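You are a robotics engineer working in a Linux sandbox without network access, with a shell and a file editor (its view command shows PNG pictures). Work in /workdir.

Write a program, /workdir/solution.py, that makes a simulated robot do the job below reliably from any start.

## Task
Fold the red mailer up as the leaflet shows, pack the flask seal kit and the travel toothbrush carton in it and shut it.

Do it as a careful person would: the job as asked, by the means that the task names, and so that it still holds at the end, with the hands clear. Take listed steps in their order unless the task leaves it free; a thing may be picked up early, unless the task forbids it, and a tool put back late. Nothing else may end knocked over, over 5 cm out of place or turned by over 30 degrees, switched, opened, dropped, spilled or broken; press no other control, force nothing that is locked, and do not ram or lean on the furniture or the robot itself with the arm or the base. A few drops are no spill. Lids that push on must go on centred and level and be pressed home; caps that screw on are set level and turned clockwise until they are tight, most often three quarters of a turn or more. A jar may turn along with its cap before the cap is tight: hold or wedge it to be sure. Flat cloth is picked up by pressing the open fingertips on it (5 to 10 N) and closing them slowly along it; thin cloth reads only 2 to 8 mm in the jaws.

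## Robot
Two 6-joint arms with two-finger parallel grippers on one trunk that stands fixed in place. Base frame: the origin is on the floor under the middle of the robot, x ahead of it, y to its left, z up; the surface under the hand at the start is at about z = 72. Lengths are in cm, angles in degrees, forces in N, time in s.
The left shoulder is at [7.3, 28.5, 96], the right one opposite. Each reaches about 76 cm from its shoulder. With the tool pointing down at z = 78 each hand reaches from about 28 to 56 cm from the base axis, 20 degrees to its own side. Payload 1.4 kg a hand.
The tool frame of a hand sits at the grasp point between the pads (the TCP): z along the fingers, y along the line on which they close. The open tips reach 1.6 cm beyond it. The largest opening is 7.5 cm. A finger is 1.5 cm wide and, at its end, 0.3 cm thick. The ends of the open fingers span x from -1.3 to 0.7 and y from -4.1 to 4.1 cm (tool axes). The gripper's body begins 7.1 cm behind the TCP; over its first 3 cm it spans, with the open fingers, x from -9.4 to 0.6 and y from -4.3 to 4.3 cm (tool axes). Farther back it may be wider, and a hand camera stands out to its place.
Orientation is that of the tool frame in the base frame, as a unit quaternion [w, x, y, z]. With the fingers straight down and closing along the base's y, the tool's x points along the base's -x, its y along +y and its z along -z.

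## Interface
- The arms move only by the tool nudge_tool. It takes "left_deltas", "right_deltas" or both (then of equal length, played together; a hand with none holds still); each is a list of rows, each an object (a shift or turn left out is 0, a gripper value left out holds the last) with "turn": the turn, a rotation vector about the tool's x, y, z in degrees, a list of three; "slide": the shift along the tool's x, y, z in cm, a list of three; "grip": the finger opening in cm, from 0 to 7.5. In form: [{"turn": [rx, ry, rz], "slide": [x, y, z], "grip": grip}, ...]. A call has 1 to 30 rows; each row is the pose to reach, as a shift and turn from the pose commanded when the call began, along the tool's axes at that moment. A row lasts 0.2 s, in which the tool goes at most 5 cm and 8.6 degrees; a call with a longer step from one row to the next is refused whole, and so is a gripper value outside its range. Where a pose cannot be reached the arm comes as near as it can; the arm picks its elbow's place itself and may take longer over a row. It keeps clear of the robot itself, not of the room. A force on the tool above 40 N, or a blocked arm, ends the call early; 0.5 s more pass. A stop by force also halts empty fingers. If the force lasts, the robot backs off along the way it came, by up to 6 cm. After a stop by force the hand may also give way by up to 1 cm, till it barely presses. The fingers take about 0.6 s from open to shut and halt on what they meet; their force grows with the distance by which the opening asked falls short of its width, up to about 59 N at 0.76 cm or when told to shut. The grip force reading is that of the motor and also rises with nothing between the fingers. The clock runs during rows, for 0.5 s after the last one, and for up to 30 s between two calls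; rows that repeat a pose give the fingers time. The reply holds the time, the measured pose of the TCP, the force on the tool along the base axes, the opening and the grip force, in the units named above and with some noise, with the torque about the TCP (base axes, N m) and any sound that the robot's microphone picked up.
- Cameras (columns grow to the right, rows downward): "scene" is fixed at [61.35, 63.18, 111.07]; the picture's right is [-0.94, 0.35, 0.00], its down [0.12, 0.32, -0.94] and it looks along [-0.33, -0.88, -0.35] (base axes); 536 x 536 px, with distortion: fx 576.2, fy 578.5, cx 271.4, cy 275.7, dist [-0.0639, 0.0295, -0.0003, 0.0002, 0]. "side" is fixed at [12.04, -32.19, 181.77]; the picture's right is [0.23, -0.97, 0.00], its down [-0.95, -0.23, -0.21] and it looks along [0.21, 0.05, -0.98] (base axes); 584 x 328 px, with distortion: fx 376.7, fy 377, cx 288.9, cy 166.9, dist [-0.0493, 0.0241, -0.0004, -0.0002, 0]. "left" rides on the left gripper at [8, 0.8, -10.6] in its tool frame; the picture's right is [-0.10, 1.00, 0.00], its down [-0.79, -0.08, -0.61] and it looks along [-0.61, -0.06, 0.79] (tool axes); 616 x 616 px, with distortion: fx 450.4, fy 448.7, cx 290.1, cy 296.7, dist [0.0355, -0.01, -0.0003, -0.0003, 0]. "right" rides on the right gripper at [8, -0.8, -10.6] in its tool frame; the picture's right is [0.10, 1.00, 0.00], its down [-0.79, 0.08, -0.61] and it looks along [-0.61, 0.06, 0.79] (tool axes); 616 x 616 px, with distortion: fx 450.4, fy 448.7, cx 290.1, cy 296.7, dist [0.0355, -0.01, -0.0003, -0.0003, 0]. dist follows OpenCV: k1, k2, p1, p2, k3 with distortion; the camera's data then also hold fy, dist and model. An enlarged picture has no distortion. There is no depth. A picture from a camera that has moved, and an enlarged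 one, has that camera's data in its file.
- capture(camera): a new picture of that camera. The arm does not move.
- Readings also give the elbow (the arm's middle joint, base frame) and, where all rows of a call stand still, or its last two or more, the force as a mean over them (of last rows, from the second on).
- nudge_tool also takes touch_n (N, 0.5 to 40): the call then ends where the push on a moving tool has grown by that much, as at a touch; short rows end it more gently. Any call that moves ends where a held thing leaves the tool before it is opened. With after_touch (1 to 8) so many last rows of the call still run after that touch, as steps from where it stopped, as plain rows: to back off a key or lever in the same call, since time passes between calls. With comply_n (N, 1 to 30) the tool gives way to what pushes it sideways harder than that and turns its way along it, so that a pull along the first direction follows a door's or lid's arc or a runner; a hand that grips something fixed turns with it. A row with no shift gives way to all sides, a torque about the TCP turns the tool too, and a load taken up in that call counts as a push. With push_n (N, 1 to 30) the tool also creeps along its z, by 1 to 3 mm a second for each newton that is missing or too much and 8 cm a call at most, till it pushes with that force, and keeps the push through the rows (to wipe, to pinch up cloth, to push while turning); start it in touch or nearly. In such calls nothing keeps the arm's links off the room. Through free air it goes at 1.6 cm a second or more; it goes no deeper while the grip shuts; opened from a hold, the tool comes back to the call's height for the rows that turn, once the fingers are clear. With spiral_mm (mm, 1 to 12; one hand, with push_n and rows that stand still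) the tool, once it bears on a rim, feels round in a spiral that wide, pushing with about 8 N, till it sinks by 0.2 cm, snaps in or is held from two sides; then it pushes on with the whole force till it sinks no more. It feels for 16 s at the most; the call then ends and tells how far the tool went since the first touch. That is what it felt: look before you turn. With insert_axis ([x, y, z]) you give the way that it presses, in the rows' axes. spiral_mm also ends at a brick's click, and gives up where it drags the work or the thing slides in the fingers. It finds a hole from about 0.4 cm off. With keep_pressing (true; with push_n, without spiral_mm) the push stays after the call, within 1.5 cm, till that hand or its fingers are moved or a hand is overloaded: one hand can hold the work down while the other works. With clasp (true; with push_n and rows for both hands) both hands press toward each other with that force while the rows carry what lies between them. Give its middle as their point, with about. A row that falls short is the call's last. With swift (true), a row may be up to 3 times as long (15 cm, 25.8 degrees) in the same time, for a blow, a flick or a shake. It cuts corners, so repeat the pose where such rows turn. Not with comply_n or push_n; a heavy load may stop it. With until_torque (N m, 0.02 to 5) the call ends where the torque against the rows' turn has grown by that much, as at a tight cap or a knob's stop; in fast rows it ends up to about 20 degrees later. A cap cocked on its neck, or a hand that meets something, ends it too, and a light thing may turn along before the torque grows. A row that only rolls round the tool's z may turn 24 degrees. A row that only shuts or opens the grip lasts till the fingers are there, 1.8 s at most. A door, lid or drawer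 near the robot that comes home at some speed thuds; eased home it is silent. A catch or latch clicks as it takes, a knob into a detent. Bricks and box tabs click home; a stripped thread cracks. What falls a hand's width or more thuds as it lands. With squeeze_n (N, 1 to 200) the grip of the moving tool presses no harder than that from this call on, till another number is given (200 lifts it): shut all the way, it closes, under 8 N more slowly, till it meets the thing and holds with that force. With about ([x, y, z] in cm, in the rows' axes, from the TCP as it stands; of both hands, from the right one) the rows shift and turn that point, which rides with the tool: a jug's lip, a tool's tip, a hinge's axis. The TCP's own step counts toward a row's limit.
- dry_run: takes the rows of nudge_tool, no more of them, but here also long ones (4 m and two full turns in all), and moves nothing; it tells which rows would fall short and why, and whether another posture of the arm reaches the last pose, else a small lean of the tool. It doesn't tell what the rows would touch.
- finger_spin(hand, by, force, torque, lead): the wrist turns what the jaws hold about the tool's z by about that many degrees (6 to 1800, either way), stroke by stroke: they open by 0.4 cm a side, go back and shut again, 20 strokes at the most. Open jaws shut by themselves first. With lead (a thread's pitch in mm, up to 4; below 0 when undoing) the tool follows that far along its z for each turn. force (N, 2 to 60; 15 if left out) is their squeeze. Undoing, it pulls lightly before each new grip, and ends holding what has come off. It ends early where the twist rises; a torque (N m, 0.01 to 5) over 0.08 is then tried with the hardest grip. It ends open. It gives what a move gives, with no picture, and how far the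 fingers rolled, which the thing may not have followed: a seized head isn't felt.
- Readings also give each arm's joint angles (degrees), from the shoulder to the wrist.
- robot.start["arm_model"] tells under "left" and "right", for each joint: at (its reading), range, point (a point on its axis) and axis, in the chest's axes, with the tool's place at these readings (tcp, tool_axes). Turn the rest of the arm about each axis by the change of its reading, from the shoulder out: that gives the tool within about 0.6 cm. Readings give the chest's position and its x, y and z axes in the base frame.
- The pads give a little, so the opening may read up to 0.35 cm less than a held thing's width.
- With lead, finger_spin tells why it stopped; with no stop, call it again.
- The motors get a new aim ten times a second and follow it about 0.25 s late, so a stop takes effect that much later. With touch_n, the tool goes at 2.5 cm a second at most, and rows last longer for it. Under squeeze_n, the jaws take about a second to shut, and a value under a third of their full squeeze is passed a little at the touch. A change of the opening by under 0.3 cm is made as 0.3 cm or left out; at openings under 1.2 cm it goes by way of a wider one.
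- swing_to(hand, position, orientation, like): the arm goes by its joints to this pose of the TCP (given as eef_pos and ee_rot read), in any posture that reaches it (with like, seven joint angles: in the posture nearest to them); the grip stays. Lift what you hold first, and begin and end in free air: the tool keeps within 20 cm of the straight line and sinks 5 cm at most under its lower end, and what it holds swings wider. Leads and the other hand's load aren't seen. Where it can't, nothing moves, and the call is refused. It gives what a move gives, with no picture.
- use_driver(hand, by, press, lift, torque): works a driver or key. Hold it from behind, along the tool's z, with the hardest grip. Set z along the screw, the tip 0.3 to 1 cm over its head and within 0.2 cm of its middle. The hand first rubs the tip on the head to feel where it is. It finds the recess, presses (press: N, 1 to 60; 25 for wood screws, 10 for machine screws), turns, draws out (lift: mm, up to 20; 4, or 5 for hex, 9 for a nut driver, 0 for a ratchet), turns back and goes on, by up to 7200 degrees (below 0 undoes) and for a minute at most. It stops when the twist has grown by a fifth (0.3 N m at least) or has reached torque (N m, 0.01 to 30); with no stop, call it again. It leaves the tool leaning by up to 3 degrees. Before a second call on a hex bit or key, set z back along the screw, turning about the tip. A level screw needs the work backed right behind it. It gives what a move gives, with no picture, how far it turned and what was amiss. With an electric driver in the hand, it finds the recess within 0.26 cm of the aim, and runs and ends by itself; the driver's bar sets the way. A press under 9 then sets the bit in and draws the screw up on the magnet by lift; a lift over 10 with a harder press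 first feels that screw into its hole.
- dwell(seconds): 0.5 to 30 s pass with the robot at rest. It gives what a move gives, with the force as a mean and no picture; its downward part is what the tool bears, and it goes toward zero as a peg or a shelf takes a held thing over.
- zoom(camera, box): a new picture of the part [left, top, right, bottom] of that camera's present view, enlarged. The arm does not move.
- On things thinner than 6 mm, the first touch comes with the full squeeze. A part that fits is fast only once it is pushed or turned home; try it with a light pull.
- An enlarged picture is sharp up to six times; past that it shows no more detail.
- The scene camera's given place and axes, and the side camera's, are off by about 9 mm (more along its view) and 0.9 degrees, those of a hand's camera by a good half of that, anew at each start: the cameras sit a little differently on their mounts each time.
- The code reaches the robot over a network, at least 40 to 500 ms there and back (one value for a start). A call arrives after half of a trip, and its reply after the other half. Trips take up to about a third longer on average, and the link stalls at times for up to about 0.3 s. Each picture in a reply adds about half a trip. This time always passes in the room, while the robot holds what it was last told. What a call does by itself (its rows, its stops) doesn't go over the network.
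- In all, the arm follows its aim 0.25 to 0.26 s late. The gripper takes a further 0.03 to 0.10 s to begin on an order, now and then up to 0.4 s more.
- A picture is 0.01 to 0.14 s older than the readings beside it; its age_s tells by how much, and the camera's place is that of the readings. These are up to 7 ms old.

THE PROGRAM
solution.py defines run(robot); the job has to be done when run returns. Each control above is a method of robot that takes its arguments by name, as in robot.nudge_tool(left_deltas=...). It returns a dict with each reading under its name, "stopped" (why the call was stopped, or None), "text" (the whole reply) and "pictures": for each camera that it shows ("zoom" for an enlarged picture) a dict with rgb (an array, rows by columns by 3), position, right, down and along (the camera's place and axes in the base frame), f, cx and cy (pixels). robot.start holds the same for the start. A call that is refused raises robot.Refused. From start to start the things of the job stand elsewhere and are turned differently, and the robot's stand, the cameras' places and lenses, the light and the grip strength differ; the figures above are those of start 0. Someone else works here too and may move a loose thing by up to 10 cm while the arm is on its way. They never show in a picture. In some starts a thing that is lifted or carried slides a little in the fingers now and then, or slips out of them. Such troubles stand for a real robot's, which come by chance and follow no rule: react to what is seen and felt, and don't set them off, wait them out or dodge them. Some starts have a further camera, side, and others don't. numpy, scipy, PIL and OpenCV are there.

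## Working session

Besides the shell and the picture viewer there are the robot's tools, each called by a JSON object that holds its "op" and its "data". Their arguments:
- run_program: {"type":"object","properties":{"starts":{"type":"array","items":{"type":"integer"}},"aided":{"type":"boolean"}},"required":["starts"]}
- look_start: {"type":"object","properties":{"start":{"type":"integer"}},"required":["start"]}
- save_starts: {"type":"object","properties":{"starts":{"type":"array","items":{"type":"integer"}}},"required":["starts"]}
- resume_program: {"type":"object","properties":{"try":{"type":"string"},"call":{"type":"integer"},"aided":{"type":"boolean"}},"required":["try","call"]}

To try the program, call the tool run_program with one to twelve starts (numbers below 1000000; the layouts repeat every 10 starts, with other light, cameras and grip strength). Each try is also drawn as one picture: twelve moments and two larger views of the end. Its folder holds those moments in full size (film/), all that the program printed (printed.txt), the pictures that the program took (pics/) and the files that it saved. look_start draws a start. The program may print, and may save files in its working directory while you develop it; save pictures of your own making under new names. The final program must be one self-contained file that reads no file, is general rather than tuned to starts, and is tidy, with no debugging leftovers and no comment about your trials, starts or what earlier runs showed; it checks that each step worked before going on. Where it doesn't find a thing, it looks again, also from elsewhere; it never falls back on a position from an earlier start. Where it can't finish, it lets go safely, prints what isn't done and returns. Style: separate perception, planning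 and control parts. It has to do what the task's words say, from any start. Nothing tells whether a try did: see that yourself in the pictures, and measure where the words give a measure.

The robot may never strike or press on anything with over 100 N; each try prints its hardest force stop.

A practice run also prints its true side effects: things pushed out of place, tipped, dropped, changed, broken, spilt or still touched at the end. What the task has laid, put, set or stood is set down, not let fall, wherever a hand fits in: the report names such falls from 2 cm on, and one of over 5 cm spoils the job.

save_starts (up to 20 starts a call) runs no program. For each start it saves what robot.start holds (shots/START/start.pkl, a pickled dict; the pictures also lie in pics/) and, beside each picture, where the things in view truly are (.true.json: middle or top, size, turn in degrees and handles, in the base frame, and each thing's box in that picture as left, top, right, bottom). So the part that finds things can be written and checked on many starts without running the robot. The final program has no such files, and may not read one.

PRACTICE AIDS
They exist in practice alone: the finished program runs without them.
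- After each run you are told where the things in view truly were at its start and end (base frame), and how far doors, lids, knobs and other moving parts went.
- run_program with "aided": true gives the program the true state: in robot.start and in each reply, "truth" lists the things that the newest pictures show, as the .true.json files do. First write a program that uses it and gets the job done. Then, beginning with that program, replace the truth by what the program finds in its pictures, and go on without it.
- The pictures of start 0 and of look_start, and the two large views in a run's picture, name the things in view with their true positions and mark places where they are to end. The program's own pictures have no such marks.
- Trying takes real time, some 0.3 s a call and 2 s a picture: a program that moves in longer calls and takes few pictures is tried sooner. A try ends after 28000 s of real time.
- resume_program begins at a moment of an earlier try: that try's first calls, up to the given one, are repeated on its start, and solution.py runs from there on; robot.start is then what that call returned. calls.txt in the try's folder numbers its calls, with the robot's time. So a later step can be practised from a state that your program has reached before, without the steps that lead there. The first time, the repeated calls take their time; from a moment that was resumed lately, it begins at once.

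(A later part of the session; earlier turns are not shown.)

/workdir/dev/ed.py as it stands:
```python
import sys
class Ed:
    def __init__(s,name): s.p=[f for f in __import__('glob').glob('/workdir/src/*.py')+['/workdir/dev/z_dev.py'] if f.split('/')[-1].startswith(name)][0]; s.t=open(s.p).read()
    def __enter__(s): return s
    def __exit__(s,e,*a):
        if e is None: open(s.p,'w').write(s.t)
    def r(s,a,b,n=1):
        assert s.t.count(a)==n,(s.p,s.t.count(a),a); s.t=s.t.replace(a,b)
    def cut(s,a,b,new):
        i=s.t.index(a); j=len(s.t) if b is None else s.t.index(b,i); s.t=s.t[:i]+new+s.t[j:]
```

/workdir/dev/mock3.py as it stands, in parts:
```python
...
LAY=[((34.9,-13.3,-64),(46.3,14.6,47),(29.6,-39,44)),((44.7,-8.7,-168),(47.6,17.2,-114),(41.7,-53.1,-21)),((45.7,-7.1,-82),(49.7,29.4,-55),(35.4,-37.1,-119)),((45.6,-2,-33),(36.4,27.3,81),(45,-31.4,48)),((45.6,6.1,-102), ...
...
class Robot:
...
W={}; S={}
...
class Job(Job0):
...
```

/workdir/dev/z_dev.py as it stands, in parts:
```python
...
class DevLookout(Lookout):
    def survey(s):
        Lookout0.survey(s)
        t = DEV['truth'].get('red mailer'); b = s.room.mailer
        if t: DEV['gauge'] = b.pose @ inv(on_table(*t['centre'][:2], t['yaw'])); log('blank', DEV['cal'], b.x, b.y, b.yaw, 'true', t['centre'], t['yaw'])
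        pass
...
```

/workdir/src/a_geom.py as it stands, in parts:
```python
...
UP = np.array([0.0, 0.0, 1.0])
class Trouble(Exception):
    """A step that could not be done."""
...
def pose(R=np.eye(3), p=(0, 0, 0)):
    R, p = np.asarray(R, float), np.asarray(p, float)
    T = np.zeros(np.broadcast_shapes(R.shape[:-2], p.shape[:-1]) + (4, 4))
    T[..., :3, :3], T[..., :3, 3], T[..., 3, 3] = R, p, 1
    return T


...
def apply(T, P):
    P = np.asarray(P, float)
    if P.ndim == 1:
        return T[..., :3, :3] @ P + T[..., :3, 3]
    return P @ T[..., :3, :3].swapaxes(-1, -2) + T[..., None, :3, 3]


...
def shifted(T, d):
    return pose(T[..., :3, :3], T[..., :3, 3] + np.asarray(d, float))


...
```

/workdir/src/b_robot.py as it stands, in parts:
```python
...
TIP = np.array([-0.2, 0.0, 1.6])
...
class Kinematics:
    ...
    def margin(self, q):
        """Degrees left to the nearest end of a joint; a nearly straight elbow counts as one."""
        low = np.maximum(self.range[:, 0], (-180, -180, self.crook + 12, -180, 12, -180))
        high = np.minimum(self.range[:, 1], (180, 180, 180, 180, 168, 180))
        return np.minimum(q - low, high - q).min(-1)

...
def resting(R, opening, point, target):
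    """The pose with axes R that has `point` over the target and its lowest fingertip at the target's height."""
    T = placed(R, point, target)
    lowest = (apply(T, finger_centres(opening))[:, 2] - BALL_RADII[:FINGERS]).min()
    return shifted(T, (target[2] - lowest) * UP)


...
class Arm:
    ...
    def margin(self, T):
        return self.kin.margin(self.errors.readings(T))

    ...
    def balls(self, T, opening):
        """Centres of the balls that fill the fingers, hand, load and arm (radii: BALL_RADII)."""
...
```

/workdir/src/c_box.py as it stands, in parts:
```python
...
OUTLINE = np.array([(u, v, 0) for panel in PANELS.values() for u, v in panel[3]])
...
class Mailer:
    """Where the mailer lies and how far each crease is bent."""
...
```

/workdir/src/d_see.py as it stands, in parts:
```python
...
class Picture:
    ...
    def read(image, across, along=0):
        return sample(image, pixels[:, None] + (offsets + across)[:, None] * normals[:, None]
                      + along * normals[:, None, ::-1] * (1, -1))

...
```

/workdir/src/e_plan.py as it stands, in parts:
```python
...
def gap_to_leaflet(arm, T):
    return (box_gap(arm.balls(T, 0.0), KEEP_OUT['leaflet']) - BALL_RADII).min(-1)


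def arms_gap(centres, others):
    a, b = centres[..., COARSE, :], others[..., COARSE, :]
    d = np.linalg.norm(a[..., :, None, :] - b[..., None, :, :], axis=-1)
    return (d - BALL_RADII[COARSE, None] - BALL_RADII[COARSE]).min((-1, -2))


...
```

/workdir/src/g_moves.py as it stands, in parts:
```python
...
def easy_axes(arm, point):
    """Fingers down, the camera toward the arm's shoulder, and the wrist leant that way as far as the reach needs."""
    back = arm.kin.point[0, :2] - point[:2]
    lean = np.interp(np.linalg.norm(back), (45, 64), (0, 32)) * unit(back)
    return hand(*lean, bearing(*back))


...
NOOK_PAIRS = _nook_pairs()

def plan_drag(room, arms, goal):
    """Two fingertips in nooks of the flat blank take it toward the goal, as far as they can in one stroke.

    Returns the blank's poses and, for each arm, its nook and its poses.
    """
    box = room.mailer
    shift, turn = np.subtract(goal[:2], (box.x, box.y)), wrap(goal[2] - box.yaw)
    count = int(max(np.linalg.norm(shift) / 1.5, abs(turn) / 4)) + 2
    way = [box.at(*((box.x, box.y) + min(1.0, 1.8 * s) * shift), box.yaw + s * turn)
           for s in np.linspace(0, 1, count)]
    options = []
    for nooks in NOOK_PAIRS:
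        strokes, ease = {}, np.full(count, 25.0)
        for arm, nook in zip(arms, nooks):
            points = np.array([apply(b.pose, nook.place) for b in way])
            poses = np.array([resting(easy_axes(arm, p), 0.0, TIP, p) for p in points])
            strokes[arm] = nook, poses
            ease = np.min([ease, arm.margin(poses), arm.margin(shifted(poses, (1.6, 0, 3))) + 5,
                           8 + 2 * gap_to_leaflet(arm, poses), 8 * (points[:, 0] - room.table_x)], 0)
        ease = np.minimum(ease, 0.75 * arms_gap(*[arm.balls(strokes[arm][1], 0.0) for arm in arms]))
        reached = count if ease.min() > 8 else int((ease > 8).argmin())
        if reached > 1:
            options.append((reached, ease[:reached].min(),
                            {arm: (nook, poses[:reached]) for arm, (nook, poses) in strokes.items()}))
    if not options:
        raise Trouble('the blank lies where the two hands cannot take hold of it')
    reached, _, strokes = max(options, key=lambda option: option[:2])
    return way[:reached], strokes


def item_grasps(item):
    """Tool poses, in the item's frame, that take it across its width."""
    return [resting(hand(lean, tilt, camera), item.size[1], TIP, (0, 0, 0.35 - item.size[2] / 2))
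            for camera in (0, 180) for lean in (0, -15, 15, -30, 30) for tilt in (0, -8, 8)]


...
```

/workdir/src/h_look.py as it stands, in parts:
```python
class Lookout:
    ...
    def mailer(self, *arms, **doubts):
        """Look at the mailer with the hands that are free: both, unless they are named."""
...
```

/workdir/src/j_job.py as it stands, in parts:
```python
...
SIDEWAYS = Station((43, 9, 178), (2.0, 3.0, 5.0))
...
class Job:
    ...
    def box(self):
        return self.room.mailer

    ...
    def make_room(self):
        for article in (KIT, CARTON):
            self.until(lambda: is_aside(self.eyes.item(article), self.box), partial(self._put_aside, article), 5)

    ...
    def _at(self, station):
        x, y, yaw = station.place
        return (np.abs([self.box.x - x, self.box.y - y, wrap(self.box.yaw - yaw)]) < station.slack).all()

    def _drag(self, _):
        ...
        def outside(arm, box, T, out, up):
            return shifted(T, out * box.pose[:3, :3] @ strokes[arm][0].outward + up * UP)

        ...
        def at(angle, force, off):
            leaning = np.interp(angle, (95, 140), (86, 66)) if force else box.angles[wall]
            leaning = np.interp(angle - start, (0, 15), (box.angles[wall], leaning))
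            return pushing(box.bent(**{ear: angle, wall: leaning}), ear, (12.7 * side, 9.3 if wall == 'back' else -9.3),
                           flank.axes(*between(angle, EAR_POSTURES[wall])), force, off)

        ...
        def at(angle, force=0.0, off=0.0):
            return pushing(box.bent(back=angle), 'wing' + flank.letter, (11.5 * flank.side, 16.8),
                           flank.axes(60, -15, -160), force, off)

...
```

```bash
cd /workdir; cat > /tmp/t_drag.py <<'E'
import sys; sys.argv=['x']
exec(open('/workdir/dev/mock3.py').read().split("for seed in map")[0])
seed=9; rng=np.random.default_rng(seed); W['lay']=LAY[9]; job=Job(Robot(9))
job.eyes.survey(); job.make_room()
room,arms=job.room,job.rig.arms
print('table_x',room.table_x)
def explain(box,goal=SIDEWAYS.place):
    for k,nooks in enumerate(NOOK_PAIRS):
        out=[]; P=[]
        for arm,nook in zip(arms,nooks):
            p=apply(box.pose,nook.place); T=resting(easy_axes(arm,p),0.0,TIP,p)[None]; P.append(T)
            out+=[np.round(p[:2]).tolist(),'m%.0f'%arm.margin(T)[0],'m2 %.0f'%(arm.margin(shifted(T,(1.6,0,3)))[0]+5),'leaf%.0f'%(8+2*gap_to_leaflet(arm,T)[0]),'tab%.0f'%(8*(p[0]-room.table_x))]
        print(k,*out,'gap%.0f'%(0.75*arms_gap(*[a.balls(T,0.0) for a,T in zip(arms,P)])[0]))
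explain(room.mailer)
# sweep: from random displaced poses, how many strokes?
import collections
res=collections.Counter(); bad=[]
r=np.random.default_rng(1)
for L in range(10):
  for t in range(12):
    x,y,yaw=LAY[L][0]; d=(2,2,6) if t<6 else (5,5,15)
    room.mailer=Mailer(x+r.uniform(-1,1)*d[0],y+r.uniform(-1,1)*d[1],yaw+r.uniform(-1,1)*d[2]); b0=room.mailer
    room.table_x=min(32, max(apply(room.mailer.pose, OUTLINE)[:, 0].min() + 2, 25.0))
    n=0
    try:
        while not job._at(SIDEWAYS) and n<6:
            way,_=plan_drag(room,arms,SIDEWAYS.place); e=way[-1]; room.mailer=e.at(e.x+r.normal(0,.4),e.y+r.normal(0,.4),e.yaw+r.normal(0,1.5)); n+=1
        res[L,n]+=1
    except Trouble:
        res[L,'X']+=1; b=room.mailer; bad.append((L,t,n,np.round([b0.x,b0.y,b0.yaw]).tolist(),np.round([b.x,b.y,b.yaw]).tolist(),round(room.table_x)))
print(sorted(res.items(),key=str)); print(*bad,sep='\n')
E
python3 /tmp/t_drag.py
```

```text
table_x 29.207087318584087
0 [58.0, 25.0] m22 m2 8 leaf74 tab230 [39.0, -1.0] m32 m2 29 leaf54 tab81 gap11
1 [39.0, -1.0] m32 m2 27 leaf48 tab81 [58.0, 25.0] m-122 m2 -129 leaf65 tab230 gap-1
2 [58.0, 25.0] m22 m2 8 leaf74 tab230 [53.0, -11.0] m19 m2 5 leaf23 tab188 gap19
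3 [53.0, -11.0] m-15 m2 -21 leaf30 tab188 [58.0, 25.0] m-122 m2 -129 leaf65 tab230 gap2
4 [43.0, 21.0] m49 m2 47 leaf72 tab108 [53.0, -11.0] m19 m2 5 leaf23 tab188 gap15
5 [53.0, -11.0] m-15 m2 -21 leaf30 tab188 [43.0, 21.0] m-18 m2 -22 leaf78 tab108 gap-5
6 [33.0, 9.0] m55 m2 53 leaf64 tab30 [64.0, 15.0] m-105 m2 -113 leaf47 tab281 gap6
7 [64.0, 15.0] m-1 m2 -19 leaf55 tab281 [33.0, 9.0] m28 m2 25 leaf78 tab30 gap1
8 [33.0, 9.0] m55 m2 53 leaf64 tab30 [68.0, -2.0] m-56 m2 -64 leaf21 tab308 gap9
9 [68.0, -2.0] m-63 m2 -71 leaf24 tab308 [33.0, 9.0] m28 m2 25 leaf78 tab30 gap-3
10 [43.0, 21.0] m49 m2 47 leaf72 tab108 [68.0, -2.0] m-56 m2 -64 leaf21 tab308 gap13
11 [68.0, -2.0] m-63 m2 -71 leaf24 tab308 [43.0, 21.0] m-18 m2 -22 leaf78 tab108 gap-3
[((0, 2), 1), ((0, 3), 11), ((1, 1), 12), ((2, 'X'), 1), ((2, 2), 7), ((2, 3), 4), ((3, 'X'), 1), ((3, 3), 2), ((3, 4), 9), ((4, 2), 10), ((4, 3), 2), ((5, 1), 8), ((5, 2), 4), ((6, 1), 11), ((6, 2), 1), ((7, 'X'), 5), ((7, 1), 1), ((7, 2), 6), ((8, 2), 11), ((8, 3), 1), ((9, 'X'), 8), ((9, 1), 2), ((9, 2), 2)]
(2, 9, 0, [49.0, -12.0, -85.0], [49.0, -12.0, -85.0], 32)
(3, 6, 1, [51.0, 0.0, -22.0], [48.0, 2.0, -44.0], 30)
(7, 0, 0, [47.0, -14.0, -131.0], [47.0, -14.0, -131.0], 31)
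(7, 2, 0, [47.0, -12.0, -128.0], [47.0, -12.0, -128.0], 31)
(7, 3, 0, [48.0, -13.0, -128.0], [48.0, -13.0, -128.0], 32)
(7, 5, 0, [47.0, -14.0, -125.0], [47.0, -14.0, -125.0], 32)
(7, 11, 0, [49.0, -9.0, -129.0], [49.0, -9.0, -129.0], 32)
(9, 0, 0, [51.0, 10.0, -146.0], [51.0, 10.0, -146.0], 31)
(9, 1, 0, [50.0, 11.0, -149.0], [50.0, 11.0, -149.0], 30)
(9, 2, 0, [51.0, 13.0, -146.0], [51.0, 13.0, -146.0], 31)
(9, 4, 0, [49.0, 10.0, -148.0], [49.0, 10.0, -148.0], 29)
(9, 5, 0, [50.0, 11.0, -148.0], [50.0, 11.0, -148.0], 30)
(9, 6, 0, [50.0, 9.0, -144.0], [50.0, 9.0, -144.0], 31)
(9, 7, 0, [51.0, 9.0, -147.0], [51.0, 9.0, -147.0], 32)
(9, 10, 0, [51.0, 9.0, -140.0], [51.0, 9.0, -140.0], 32)
```

```bash
cd /workdir; python3 - <<'E'
exec(open('dev/ed.py').read())
with Ed('g') as e:
    e.r("np.interp(np.linalg.norm(back), (45, 64), (0, 32))","np.interp(np.linalg.norm(back), (45, 64, 70), (0, 32, 42))")
    e.cut("    options = []\n    for nooks in NOOK_PAIRS:","def item_grasps",'''    options = []
    for nooks in NOOK_PAIRS:
        strokes, ease = {}, np.full(count, 25.0)
        for arm, nook in zip(arms, nooks):
            points = np.array([apply(b.pose, nook.place) for b in way])
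            poses = np.array([resting(easy_axes(arm, p), 0.0, TIP, p) for p in points])
            clear = np.array([clear_of(nook, b, T, 1.6, 4) for b, T in zip(way, poses)])
            strokes[arm] = nook, poses
            ease = np.min([ease, arm.margin(poses), arm.margin(clear) + 4, 8 + 2 * gap_to_leaflet(arm, poses),
                           8 * (points[:, 0] - room.table_x)], 0)
        ease = np.minimum(ease, 0.75 * arms_gap(*[arm.balls(strokes[arm][1], 0.0) for arm in arms]))
        for least in (8, 4.5):
            reached = count if ease.min() > least else int((ease > least).argmin())
            if reached > 1:
                options.append((least, reached, ease[:reached].min(),
                                {arm: (nook, poses[:reached]) for arm, (nook, poses) in strokes.items()}))
    if not options:
        raise Trouble('the blank lies where the two hands cannot take hold of it')
    _, reached, _, strokes = max(options, key=lambda option: option[:3])
    return way[:reached], strokes


''')
    e.r('''def plan_drag(''','''def clear_of(nook, box, T, out, up):
    """The pose T in a nook, drawn out of it and raised."""
    return shifted(T, out * box.pose[:3, :3] @ nook.outward + up * UP)


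def plan_drag(''')
with Ed('j') as e:
    e.r("return shifted(T, out * box.pose[:3, :3] @ strokes[arm][0].outward + up * UP)","return clear_of(strokes[arm][0], box, T, out, up)")
E
python3 /tmp/t_drag.py | tail -n +14
```

```text
[((0, 2), 12), ((1, 1), 12), ((2, 2), 10), ((2, 3), 2), ((3, 2), 1), ((3, 3), 10), ((3, 4), 1), ((4, 2), 12), ((5, 1), 12), ((6, 1), 12), ((7, 'X'), 1), ((7, 1), 1), ((7, 2), 10), ((8, 1), 11), ((8, 2), 1), ((9, 1), 11), ((9, 2), 1)]
(7, 7, 0, [50.0, -16.0, -135.0], [50.0, -16.0, -135.0], 32)
```

```bash
cd /workdir; (python3 dev/mock3.py 0 9 > /tmp/m1.txt 2>&1 &) ; python3 dev/mock3.py 7 3; sleep 3; cat /tmp/m1.txt; dev/mk "LAST=9"
```

```text
7 23s; 3 23s; 
margin 
table _carry:-0.7 _lift_side:0.4
zone _fold_ear/go:-0.3 _fold_ear:-0.3 _turn/go:0.4
arms _press_home:0.8 _press_home/go:1.4 _raise_front:1.6
0 23s; 9 23s; 
margin _bend_flap:2.9
table _carry:-0.7 _lift_side:0.4
zone _fold_ear/go:-1.5 _fold_ear:-1.5
arms _raise_front:1.1 _press_home:1.3 _bend_flap:1.6 _press_home/go:1.8
```

{"op": "run_program", "data": {"starts": [10,11,12,13,14,15,16,17,18,19], "aided": true}}

```text
start 10: the program ran to its end; ended at 1466 s after 571 calls; force stops 0; side effects: none; picture: runs/084_start10/film.png
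truly, at the start (base frame, cm): red mailer middle [34.9, -13.3, 72.1], turned -64.0 degrees; flask seal kit middle [46.3, 14.6, 72.9], turned 47.0 degrees; red mailer inside top [35.3, -13.2, 72.3], turned -64.0 degrees; travel toothbrush carton middle [29.6, -39.0, 72.9], turned 44.0 degrees; red mailer right inner wall middle [43.7, -31.2, 72.1], turned to -0.0 degrees (shut 90.0, open 0.0); red mailer right wall top middle [42.2, -28.1, 72.1], turned to -0.0 degrees (shut 90.0, open 0.0); red mailer right outer wall middle [40.7, -25.0, 72.1], turned to -0.0 degrees (shut 90.0, open 0.0); red mailer right front ear middle [32.8, -27.5, 72.1], turned to -0.0 degrees (shut 90.0, open 0.0); red mailer left wall top middle [27.6, 1.4, 72.1], turned to -0.0 degrees (shut 90.0, open 0.0); red mailer left outer wall middle [29.2, -1.7, 72.1], turned to -0.0 degrees (shut 90.0, open 0.0); red mailer left inner wall middle [26.1, 4.5, 72.1], turned to -0.0 degrees (shut 90.0, open 0.0); red mailer right back ear middle [47.4, -20.3, 72.1], turned to 0.0 degrees (shut 90.0, open 0.0); red mailer left back ear middle [37.0, 0.8, 72.1], turned to 0.0 degrees (shut 90.0, open 0.0); red mailer left front ear middle [22.4, -6.4, 72.1], turned to -0.0 degrees (shut 90.0, open 0.0); red mailer front wall middle [27.5, -17.0, 72.1], turned to 0.0 degrees (shut 90.0, open 0.0); red mailer left lid wing middle [44.8, 3.8, 72.1], turned to 0.0 degrees (shut 90.0, open 0.0)
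truly, at the end (base frame, cm): red mailer middle [41.1, -0.8, 72.1], turned -92.0 degrees; flask seal kit middle [41.1, -0.7, 73.2], turned -2.0 degrees; red mailer inside top [41.5, -0.8, 72.3], turned -92.0 degrees; travel toothbrush carton middle [36.1, -42.4, 72.9], turned -1.0 degrees; red mailer tuck flap middle [46.3, -1.0, 91.2], turned to 0.9 degrees (shut 90.0, open 0.0); red mailer left wall top middle [41.3, 8.7, 78.5], turned to 84.8 degrees (shut 90.0, open 0.0); red mailer left lid wing middle [46.5, 10.0, 83.4], turned to 1.2 degrees (shut 90.0, open 0.0); red mailer lid middle [46.3, -1.0, 83.4], turned to 0.5 degrees (shut 90.0, open 0.0); red mailer right lid wing middle [46.0, -12.0, 83.4], turned to 0.0 degrees (shut 90.0, open 0.0); red mailer left front ear middle [38.4, 8.8, 75.2], turned to 89.4 degrees (shut 90.0, open 0.0); red mailer left inner wall middle [41.3, 8.3, 75.4], turned to 94.5 degrees (shut 90.0, open 0.0); red mailer front wall middle [35.9, -0.7, 75.3], turned to 89.2 degrees (shut 90.0, open 0.0); red mailer left outer wall middle [41.3, 9.0, 75.3], turned to 89.6 degrees (shut 90.0, open 0.0); red mailer left back ear middle [44.2, 8.6, 75.2], turned to 89.4 degrees (shut 90.0, open 0.0); red mailer right wall top middle [40.8, -10.3, 78.5], turned to 85.9 degrees (shut 90.0, open 0.0); red mailer back wall middle [46.2, -1.0, 75.3], turned to 89.4 degrees (shut 90.0, open 0.0)
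truly, parts that move: red mailer right inner wall turns from 90 (shut) to 0 (open) degrees: -0 at the start, -0 to 111.1 on the way, 93.4 at the end; red mailer right wall top turns from 90 (shut) to 0 (open) degrees: -0 at the start, -0 to 94.6 on the way, 85.9 at the end; red mailer right outer wall turns from 90 (shut) to 0 (open) degrees: -0 at the start, -0 to 90.4 on the way, 89.6 at the end; red mailer right front ear turns from 90 (shut) to 0 (open) degrees: -0 at the start, -19.5 to 141.3 on the way, 89.4 at the end; red mailer left wall top turns from 90 (shut) to 0 (open) degrees: -0 at the start, -0 to 93.1 on the way, 84.8 at the end; red mailer left outer wall turns from 90 (shut) to 0 (open) degrees: -0 at the start, -0 to 90.4 on the way, 89.6 at the end; red mailer left inner wall turns from 90 (shut) to 0 (open) degrees: -0 at the start, -0 to 109.9 on the way, 94.5 at the end; red mailer right back ear turns from 90 (shut) to 0 (open) degrees: 0 at the start, -27.9 to 149.6 on the way, 89.4 at the end

start 11: the program ran to its end; ended at 475 s after 180 calls; force stops 0; side effects: none; picture: runs/084_start11/film.png
truly, at the start (base frame, cm): red mailer middle [44.7, -8.7, 72.1], turned -168.0 degrees; flask seal kit middle [47.6, 17.2, 72.9], turned -114.0 degrees; red mailer inside top [44.8, -9.1, 72.3], turned -168.0 degrees; travel toothbrush carton middle [41.7, -53.1, 72.9], turned -21.0 degrees; red mailer right lid wing middle [37.4, -27.1, 72.1], turned to 0.0 degrees (shut 90.0, open 0.0)
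truly, at the end (base frame, cm): red mailer middle [41.9, 6.9, 72.1], turned -179.0 degrees; flask seal kit middle [42.7, 42.0, 72.9], turned -180.0 degrees; red mailer inside top [41.9, 6.5, 72.3], turned -179.0 degrees; travel toothbrush carton middle [41.7, -53.1, 72.9], turned -21.0 degrees; red mailer tuck flap middle [42.0, -2.7, 90.7], turned to 0.9 degrees (shut 90.0, open 0.0); red mailer lid middle [42.0, -0.9, 83.1], turned to -0.2 degrees (shut 90.0, open 0.0); red mailer right lid wing middle [31.0, -1.0, 83.1], turned to 0.0 degrees (shut 90.0, open 0.0); red mailer left lid wing middle [53.0, -0.7, 83.1], turned to 0.0 degrees (shut 90.0, open 0.0); red mailer front wall middle [41.8, 12.8, 75.2], turned to 77.1 degrees (shut 90.0, open 0.0); red mailer back wall middle [42.0, 1.0, 75.2], turned to 76.5 degrees (shut 90.0, open 0.0); red mailer right front ear middle [30.0, 12.6, 75.1], turned to 0.0 degrees (shut 90.0, open 0.0); red mailer right back ear middle [30.3, 0.4, 74.9], turned to -13.6 degrees (shut 90.0, open 0.0); red mailer left back ear middle [53.7, 0.7, 74.9], turned to -13.6 degrees (shut 90.0, open 0.0); red mailer left front ear middle [53.5, 12.9, 75.1], turned to 0.0 degrees (shut 90.0, open 0.0); red mailer right outer wall middle [28.9, 6.7, 72.2], turned to 0.0 degrees (shut 90.0, open 0.0); red mailer right wall top middle [25.4, 6.7, 72.2], turned to -0.0 degrees (shut 90.0, open 0.0)
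truly, parts that move: red mailer right lid wing turns from 90 (shut) to 0 (open) degrees: 0 at the start, 0 to 0.1 on the way, 0 at the end; red mailer tuck flap turns from 90 (shut) to 0 (open) degrees: -0 at the start, -0 to 1.2 on the way, 0.9 at the end; red mailer right back ear turns from 90 (shut) to 0 (open) degrees: 0 at the start, -27.9 to 0.1 on the way, -13.6 at the end; red mailer lid turns from 90 (shut) to 0 (open) degrees: -0 at the start, -1.9 to 2.4 on the way, -0.2 at the end; red mailer back wall turns from 90 (shut) to 0 (open) degrees: -0 at the start, -0 to 147 on the way, 76.5 at the end; red mailer right inner wall turns from 90 (shut) to 0 (open) degrees: -0 at the start, -0 to -0 on the way, -0 at the end; red mailer right wall top turns from 90 (shut) to 0 (open) degrees: -0 at the start, -0 to -0 on the way, -0 at the end; red mailer right outer wall turns from 90 (shut) to 0 (open) degrees: -0 at the start, -0 to 1.3 on the way, 0 at the end

start 12: the program ran to its end; ended at 1488 s after 550 calls; force stops 0; side effects: none; picture: runs/084_start12/film.png
truly, at the start (base frame, cm): red mailer middle [45.7, -7.1, 72.1], turned -82.0 degrees; flask seal kit middle [49.7, 29.4, 72.9], turned -55.0 degrees; red mailer inside top [46.1, -7.1, 72.3], turned -82.0 degrees; travel toothbrush carton middle [35.4, -37.1, 72.9], turned -119.0 degrees; red mailer front wall middle [37.5, -8.2, 72.1], turned to 0.0 degrees (shut 90.0, open 0.0); red mailer right front ear middle [39.2, -19.8, 72.1], turned to -0.0 degrees (shut 90.0, open 0.0); red mailer left front ear middle [36.1, 3.5, 72.1], turned to -0.0 degrees (shut 90.0, open 0.0); red mailer right outer wall middle [47.4, -20.0, 72.1], turned to -0.0 degrees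 (shut 90.0, open 0.0); red mailer right wall top middle [47.9, -23.5, 72.1], turned to -0.0 degrees (shut 90.0, open 0.0); red mailer right inner wall middle [48.3, -26.8, 72.1], turned to -0.0 degrees (shut 90.0, open 0.0); red mailer left outer wall middle [44.0, 5.8, 72.1], turned to -0.0 degrees (shut 90.0, open 0.0); red mailer back wall middle [54.0, -6.0, 72.1], turned to -0.0 degrees (shut 90.0, open 0.0); red mailer right back ear middle [55.3, -17.7, 72.1], turned to 0.0 degrees (shut 90.0, open 0.0); red mailer left wall top middle [43.6, 9.2, 72.1], turned to -0.0 degrees (shut 90.0, open 0.0); red mailer left inner wall middle [43.1, 12.6, 72.1], turned to -0.0 degrees (shut 90.0, open 0.0); red mailer left back ear middle [52.3, 5.6, 72.1], turned to 0.0 degrees (shut 90.0, open 0.0)
truly, at the end (base frame, cm): red mailer middle [40.2, -0.7, 72.1], turned -93.0 degrees; flask seal kit middle [41.1, 41.9, 72.9], turned 0.0 degrees; red mailer inside top [40.6, -0.7, 72.3], turned -93.0 degrees; travel toothbrush carton middle [41.3, -41.7, 72.9], turned 180.0 degrees; red mailer right lid wing middle [44.9, -11.9, 83.4], turned to 0.0 degrees (shut 90.0, open 0.0); red mailer right wall top middle [39.8, -10.2, 78.5], turned to 84.7 degrees (shut 90.0, open 0.0); red mailer tuck flap middle [45.3, -0.9, 91.2], turned to 1.0 degrees (shut 90.0, open 0.0); red mailer left lid wing middle [45.9, 10.1, 83.4], turned to 1.2 degrees (shut 90.0, open 0.0); red mailer left wall top middle [40.7, 8.8, 78.5], turned to 85.7 degrees (shut 90.0, open 0.0); red mailer right outer wall middle [39.8, -10.5, 75.3], turned to 89.6 degrees (shut 90.0, open 0.0); red mailer right inner wall middle [39.8, -9.8, 75.4], turned to 94.6 degrees (shut 90.0, open 0.0); red mailer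 right front ear middle [36.9, -10.1, 75.2], turned to 89.4 degrees (shut 90.0, open 0.0); red mailer lid middle [45.4, -0.9, 83.4], turned to 0.8 degrees (shut 90.0, open 0.0); red mailer right back ear middle [42.7, -10.3, 75.2], turned to 89.4 degrees (shut 90.0, open 0.0); red mailer left front ear middle [37.7, 8.9, 75.2], turned to 89.4 degrees (shut 90.0, open 0.0); red mailer left inner wall middle [40.6, 8.4, 75.4], turned to 93.6 degrees (shut 90.0, open 0.0)
truly, parts that move: red mailer front wall turns from 90 (shut) to 0 (open) degrees: 0 at the start, 0 to 145.7 on the way, 89 at the end; red mailer right front ear turns from 90 (shut) to 0 (open) degrees: -0 at the start, -25.7 to 141.9 on the way, 89.4 at the end; red mailer left front ear turns from 90 (shut) to 0 (open) degrees: -0 at the start, -25.7 to 155.1 on the way, 89.4 at the end; red mailer right outer wall turns from 90 (shut) to 0 (open) degrees: -0 at the start, -0 to 90.4 on the way, 89.6 at the end; red mailer right wall top turns from 90 (shut) to 0 (open) degrees: -0 at the start, -0 to 94 on the way, 84.7 at the end; red mailer right inner wall turns from 90 (shut) to 0 (open) degrees: -0 at the start, -0 to 111.3 on the way, 94.6 at the end; red mailer left outer wall turns from 90 (shut) to 0 (open) degrees: -0 at the start, -0 to 90.4 on the way, 89.6 at the end; red mailer back wall turns from 90 (shut) to 0 (open) degrees: -0 at the start, -0 to 146.7 on the way, 89.4 at the end

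start 13: the program ran to its end; ended at 1334 s after 469 calls; force stops 0; side effects: none; picture: runs/084_start13/film.png
truly, at the start (base frame, cm): red mailer middle [45.6, -1.9, 72.1], turned -33.0 degrees; flask seal kit middle [36.4, 27.3, 72.9], turned 81.0 degrees; red mailer inside top [45.8, -1.6, 72.3], turned -33.0 degrees; travel toothbrush carton middle [45.0, -31.4, 72.9], turned 48.0 degrees; red mailer left back ear middle [40.2, 11.3, 72.1], turned to 0.0 degrees (shut 90.0, open 0.0); red mailer left lid wing middle [45.3, 17.8, 72.1], turned to 0.0 degrees (shut 90.0, open 0.0); red mailer left wall top middle [31.8, 7.0, 72.1], turned to -0.0 degrees (shut 90.0, open 0.0); red mailer left outer wall middle [34.7, 5.1, 72.1], turned to -0.0 degrees (shut 90.0, open 0.0); red mailer left inner wall middle [28.9, 8.8, 72.1], turned to -0.0 degrees (shut 90.0, open 0.0); red mailer back wall middle [50.1, 5.0, 72.1], turned to -0.0 degrees (shut 90.0, open 0.0); red mailer lid middle [54.5, 11.9, 72.1], turned to -0.0 degrees (shut 90.0, open 0.0); red mailer left front ear middle [31.3, -2.4, 72.1], turned to -0.0 degrees (shut 90.0, open 0.0); red mailer front wall middle [41.1, -8.9, 72.1], turned to 0.0 degrees (shut 90.0, open 0.0); red mailer tuck flap middle [58.7, 18.4, 72.1], turned to -0.0 degrees (shut 90.0, open 0.0); red mailer right front ear middle [51.1, -15.2, 72.1], turned to -0.0 degrees (shut 90.0, open 0.0); red mailer right back ear middle [59.9, -1.5, 72.1], turned to 0.0 degrees (shut 90.0, open 0.0)
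truly, at the end (base frame, cm): red mailer middle [41.0, -0.3, 72.1], turned -90.0 degrees; flask seal kit middle [41.2, -0.4, 73.2], turned 179.0 degrees; red mailer inside top [41.4, -0.3, 72.3], turned -90.0 degrees; travel toothbrush carton middle [40.3, 0.0, 75.0], turned 90.0 degrees; red mailer tuck flap middle [46.1, -0.3, 91.2], turned to 1.0 degrees (shut 90.0, open 0.0); red mailer right lid wing middle [46.1, -11.3, 83.4], turned to 0.0 degrees (shut 90.0, open 0.0); red mailer left lid wing middle [46.2, 10.7, 83.4], turned to 1.2 degrees (shut 90.0, open 0.0); red mailer left wall top middle [41.0, 9.3, 78.5], turned to 85.8 degrees (shut 90.0, open 0.0); red mailer right wall top middle [40.9, -9.8, 78.5], turned to 85.6 degrees (shut 90.0, open 0.0); red mailer lid middle [46.2, -0.3, 83.4], turned to 0.4 degrees (shut 90.0, open 0.0); red mailer left front ear middle [38.1, 9.3, 75.2], turned to 89.4 degrees (shut 90.0, open 0.0); red mailer left inner wall middle [41.0, 8.9, 75.4], turned to 93.5 degrees (shut 90.0, open 0.0); red mailer left outer wall middle [41.0, 9.6, 75.3], turned to 89.6 degrees (shut 90.0, open 0.0); red mailer right inner wall middle [40.9, -9.4, 75.4], turned to 93.7 degrees (shut 90.0, open 0.0); red mailer right outer wall middle [40.9, -10.1, 75.3], turned to 89.6 degrees (shut 90.0, open 0.0); red mailer right front ear middle [38.0, -9.8, 75.2], turned to 89.4 degrees (shut 90.0, open 0.0)
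truly, parts that move: red mailer left back ear turns from 90 (shut) to 0 (open) degrees: 0 at the start, -27.9 to 145.1 on the way, 89.4 at the end; red mailer left lid wing turns from 90 (shut) to 0 (open) degrees: 0 at the start, 0 to 3.6 on the way, 1.2 at the end; red mailer left wall top turns from 90 (shut) to 0 (open) degrees: -0 at the start, -0 to 98 on the way, 85.8 at the end; red mailer left outer wall turns from 90 (shut) to 0 (open) degrees: -0 at the start, -0 to 90.4 on the way, 89.6 at the end; red mailer left inner wall turns from 90 (shut) to 0 (open) degrees: -0 at the start, -0 to 111.3 on the way, 93.5 at the end; red mailer back wall turns from 90 (shut) to 0 (open) degrees: -0 at the start, -0 to 146.5 on the way, 89.4 at the end; red mailer lid turns from 90 (shut) to 0 (open) degrees: -0 at the start, -1.8 to 2.4 on the way, 0.4 at the end; red mailer left front ear turns from 90 (shut) to 0 (open) degrees: -0 at the start, -22.1 to 153 on the way, 89.4 at the end

start 14: the program ran to its end; ended at 1422 s after 490 calls; force stops 0; side effects: none; picture: runs/084_start14/film.png
truly, at the start (base frame, cm): red mailer middle [45.6, 6.1, 72.1], turned -102.0 degrees; flask seal kit middle [56.2, 40.2, 72.9], turned -168.0 degrees; red mailer inside top [46.0, 6.0, 72.3], turned -102.0 degrees; travel toothbrush carton middle [52.6, -21.5, 72.9], turned -156.0 degrees; red mailer right front ear middle [35.1, -3.6, 72.1], turned to -0.0 degrees (shut 90.0, open 0.0); red mailer right wall top middle [42.0, -10.0, 72.1], turned to -0.0 degrees (shut 90.0, open 0.0); red mailer right outer wall middle [42.8, -6.6, 72.1], turned to -0.0 degrees (shut 90.0, open 0.0); red mailer right inner wall middle [41.3, -13.3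, 72.1], turned to -0.0 degrees (shut 90.0, open 0.0); red mailer left front ear middle [40.2, 19.3, 72.1], turned to -0.0 degrees (shut 90.0, open 0.0); red mailer front wall middle [37.5, 7.9, 72.1], turned to 0.0 degrees (shut 90.0, open 0.0); red mailer left outer wall middle [48.4, 18.8, 72.1], turned to -0.0 degrees (shut 90.0, open 0.0); red mailer right back ear middle [51.0, -7.1, 72.1], turned to 0.0 degrees (shut 90.0, open 0.0); red mailer left wall top middle [49.1, 22.2, 72.1], turned to -0.0 degrees (shut 90.0, open 0.0); red mailer left inner wall middle [49.9, 25.5, 72.1], turned to -0.0 degrees (shut 90.0, open 0.0); red mailer back wall middle [53.7, 4.3, 72.1], turned to -0.0 degrees (shut 90.0, open 0.0); red mailer left back ear middle [56.1, 15.8, 72.1], turned to 0.0 degrees (shut 90.0, open 0.0)
truly, at the end (base frame, cm): red mailer middle [40.4, -0.1, 72.1], turned -89.0 degrees; flask seal kit middle [40.5, -0.2, 73.2], turned -179.0 degrees; red mailer inside top [40.8, -0.1, 72.3], turned -89.0 degrees; travel toothbrush carton middle [39.8, -0.2, 75.0], turned -89.0 degrees; red mailer tuck flap middle [45.6, 0.0, 91.2], turned to 1.0 degrees (shut 90.0, open 0.0); red mailer right lid wing middle [45.8, -11.0, 83.4], turned to 0.1 degrees (shut 90.0, open 0.0); red mailer left lid wing middle [45.4, 11.0, 83.4], turned to 1.2 degrees (shut 90.0, open 0.0); red mailer left wall top middle [40.2, 9.4, 78.5], turned to 85.3 degrees (shut 90.0, open 0.0); red mailer right wall top middle [40.5, -9.6, 78.5], turned to 85.2 degrees (shut 90.0, open 0.0); red mailer lid middle [45.6, 0.0, 83.4], turned to 0.1 degrees (shut 90.0, open 0.0); red mailer left front ear middle [37.3, 9.4, 75.2], turned to 89.4 degrees (shut 90.0, open 0.0); red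 mailer left inner wall middle [40.2, 9.1, 75.4], turned to 94.1 degrees (shut 90.0, open 0.0); red mailer left outer wall middle [40.2, 9.8, 75.3], turned to 89.6 degrees (shut 90.0, open 0.0); red mailer right inner wall middle [40.5, -9.2, 75.4], turned to 94.1 degrees (shut 90.0, open 0.0); red mailer right outer wall middle [40.5, -9.9, 75.3], turned to 89.6 degrees (shut 90.0, open 0.0); red mailer right front ear middle [37.6, -9.6, 75.2], turned to 89.4 degrees (shut 90.0, open 0.0)
truly, parts that move: red mailer right front ear turns from 90 (shut) to 0 (open) degrees: -0 at the start, -27.9 to 145.9 on the way, 89.4 at the end; red mailer right wall top turns from 90 (shut) to 0 (open) degrees: -0 at the start, -0 to 88.1 on the way, 85.2 at the end; red mailer right outer wall turns from 90 (shut) to 0 (open) degrees: -0 at the start, -0 to 90.4 on the way, 89.6 at the end; red mailer right inner wall turns from 90 (shut) to 0 (open) degrees: -0 at the start, -0 to 110.8 on the way, 94.1 at the end; red mailer left front ear turns from 90 (shut) to 0 (open) degrees: -0 at the start, -27.9 to 152.2 on the way, 89.4 at the end; red mailer front wall turns from 90 (shut) to 0 (open) degrees: 0 at the start, 0 to 146.9 on the way, 89.2 at the end; red mailer left outer wall turns from 90 (shut) to 0 (open) degrees: -0 at the start, -0 to 90.4 on the way, 89.6 at the end; red mailer right back ear turns from 90 (shut) to 0 (open) degrees: 0 at the start, -25.1 to 146.3 on the way, 89.4 at the end

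start 15: the program ran to its end; ended at 1363 s after 530 calls; force stops 0; side effects: none; picture: runs/084_start15/film.png
truly, at the start (base frame, cm): red mailer middle [37.6, -3.2, 72.1], turned -121.0 degrees; flask seal kit middle [39.0, 17.9, 72.9], turned 44.0 degrees; red mailer inside top [37.9, -3.4, 72.3], turned -121.0 degrees; travel toothbrush carton middle [36.4, -32.4, 72.9], turned -157.0 degrees; red mailer right back ear middle [38.6, -17.5, 72.1], turned to 0.0 degrees (shut 90.0, open 0.0); red mailer left front ear middle [36.5, 11.1, 72.1], turned to -0.0 degrees (shut 90.0, open 0.0); red mailer right outer wall middle [31.0, -14.4, 72.1], turned to -0.0 degrees (shut 90.0, open 0.0); red mailer right wall top middle [29.2, -17.4, 72.1], turned to -0.0 degrees (shut 90.0, open 0.0); red mailer front wall middle [30.4, 1.0, 72.1], turned to 0.0 degrees (shut 90.0, open 0.0); red mailer right inner wall middle [27.5, -20.3, 72.1], turned to -0.0 degrees (shut 90.0, open 0.0); red mailer right lid wing middle [46.1, -21.0, 72.1], turned to 0.0 degrees (shut 90.0, open 0.0); red mailer left outer wall middle [44.2, 8.0, 72.1], turned to -0.0 degrees (shut 90.0, open 0.0); red mailer left wall top middle [45.9, 11.0, 72.1], turned to -0.0 degrees (shut 90.0, open 0.0); red mailer back wall middle [44.7, -7.4, 72.1], turned to -0.0 degrees (shut 90.0, open 0.0); red mailer right front ear middle [24.6, -9.2, 72.1], turned to -0.0 degrees (shut 90.0, open 0.0); red mailer left inner wall middle [47.7, 13.9, 72.1], turned to -0.0 degrees (shut 90.0, open 0.0)
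truly, at the end (base frame, cm): red mailer middle [42.2, 0.0, 72.1], turned -91.0 degrees; flask seal kit middle [42.5, 42.6, 72.9], turned 1.0 degrees; red mailer inside top [42.6, 0.0, 72.3], turned -91.0 degrees; travel toothbrush carton middle [43.6, -41.3, 72.9], turned -179.0 degrees; red mailer right lid wing middle [47.2, -11.1, 83.4], turned to 0.0 degrees (shut 90.0, open 0.0); red mailer right wall top middle [42.0, -9.5, 78.5], turned to 85.8 degrees (shut 90.0, open 0.0); red mailer tuck flap middle [47.3, -0.1, 91.2], turned to 1.0 degrees (shut 90.0, open 0.0); red mailer left lid wing middle [47.6, 10.9, 83.4], turned to 1.2 degrees (shut 90.0, open 0.0); red mailer left wall top middle [42.4, 9.6, 78.5], turned to 85.3 degrees (shut 90.0, open 0.0); red mailer right outer wall middle [42.0, -9.8, 75.3], turned to 89.6 degrees (shut 90.0, open 0.0); red mailer lid middle [47.4, -0.1, 83.4], turned to 0.6 degrees (shut 90.0, open 0.0); red mailer right inner wall middle [42.0, -9.1, 75.4], turned to 93.5 degrees (shut 90.0, open 0.0); red mailer right front ear middle [39.1, -9.4, 75.2], turned to 89.4 degrees (shut 90.0, open 0.0); red mailer right back ear middle [44.9, -9.5, 75.2], turned to 89.4 degrees (shut 90.0, open 0.0); red mailer left front ear middle [39.5, 9.6, 75.2], turned to 89.4 degrees (shut 90.0, open 0.0); red mailer left inner wall middle [42.4, 9.2, 75.4], turned to 94.0 degrees (shut 90.0, open 0.0)
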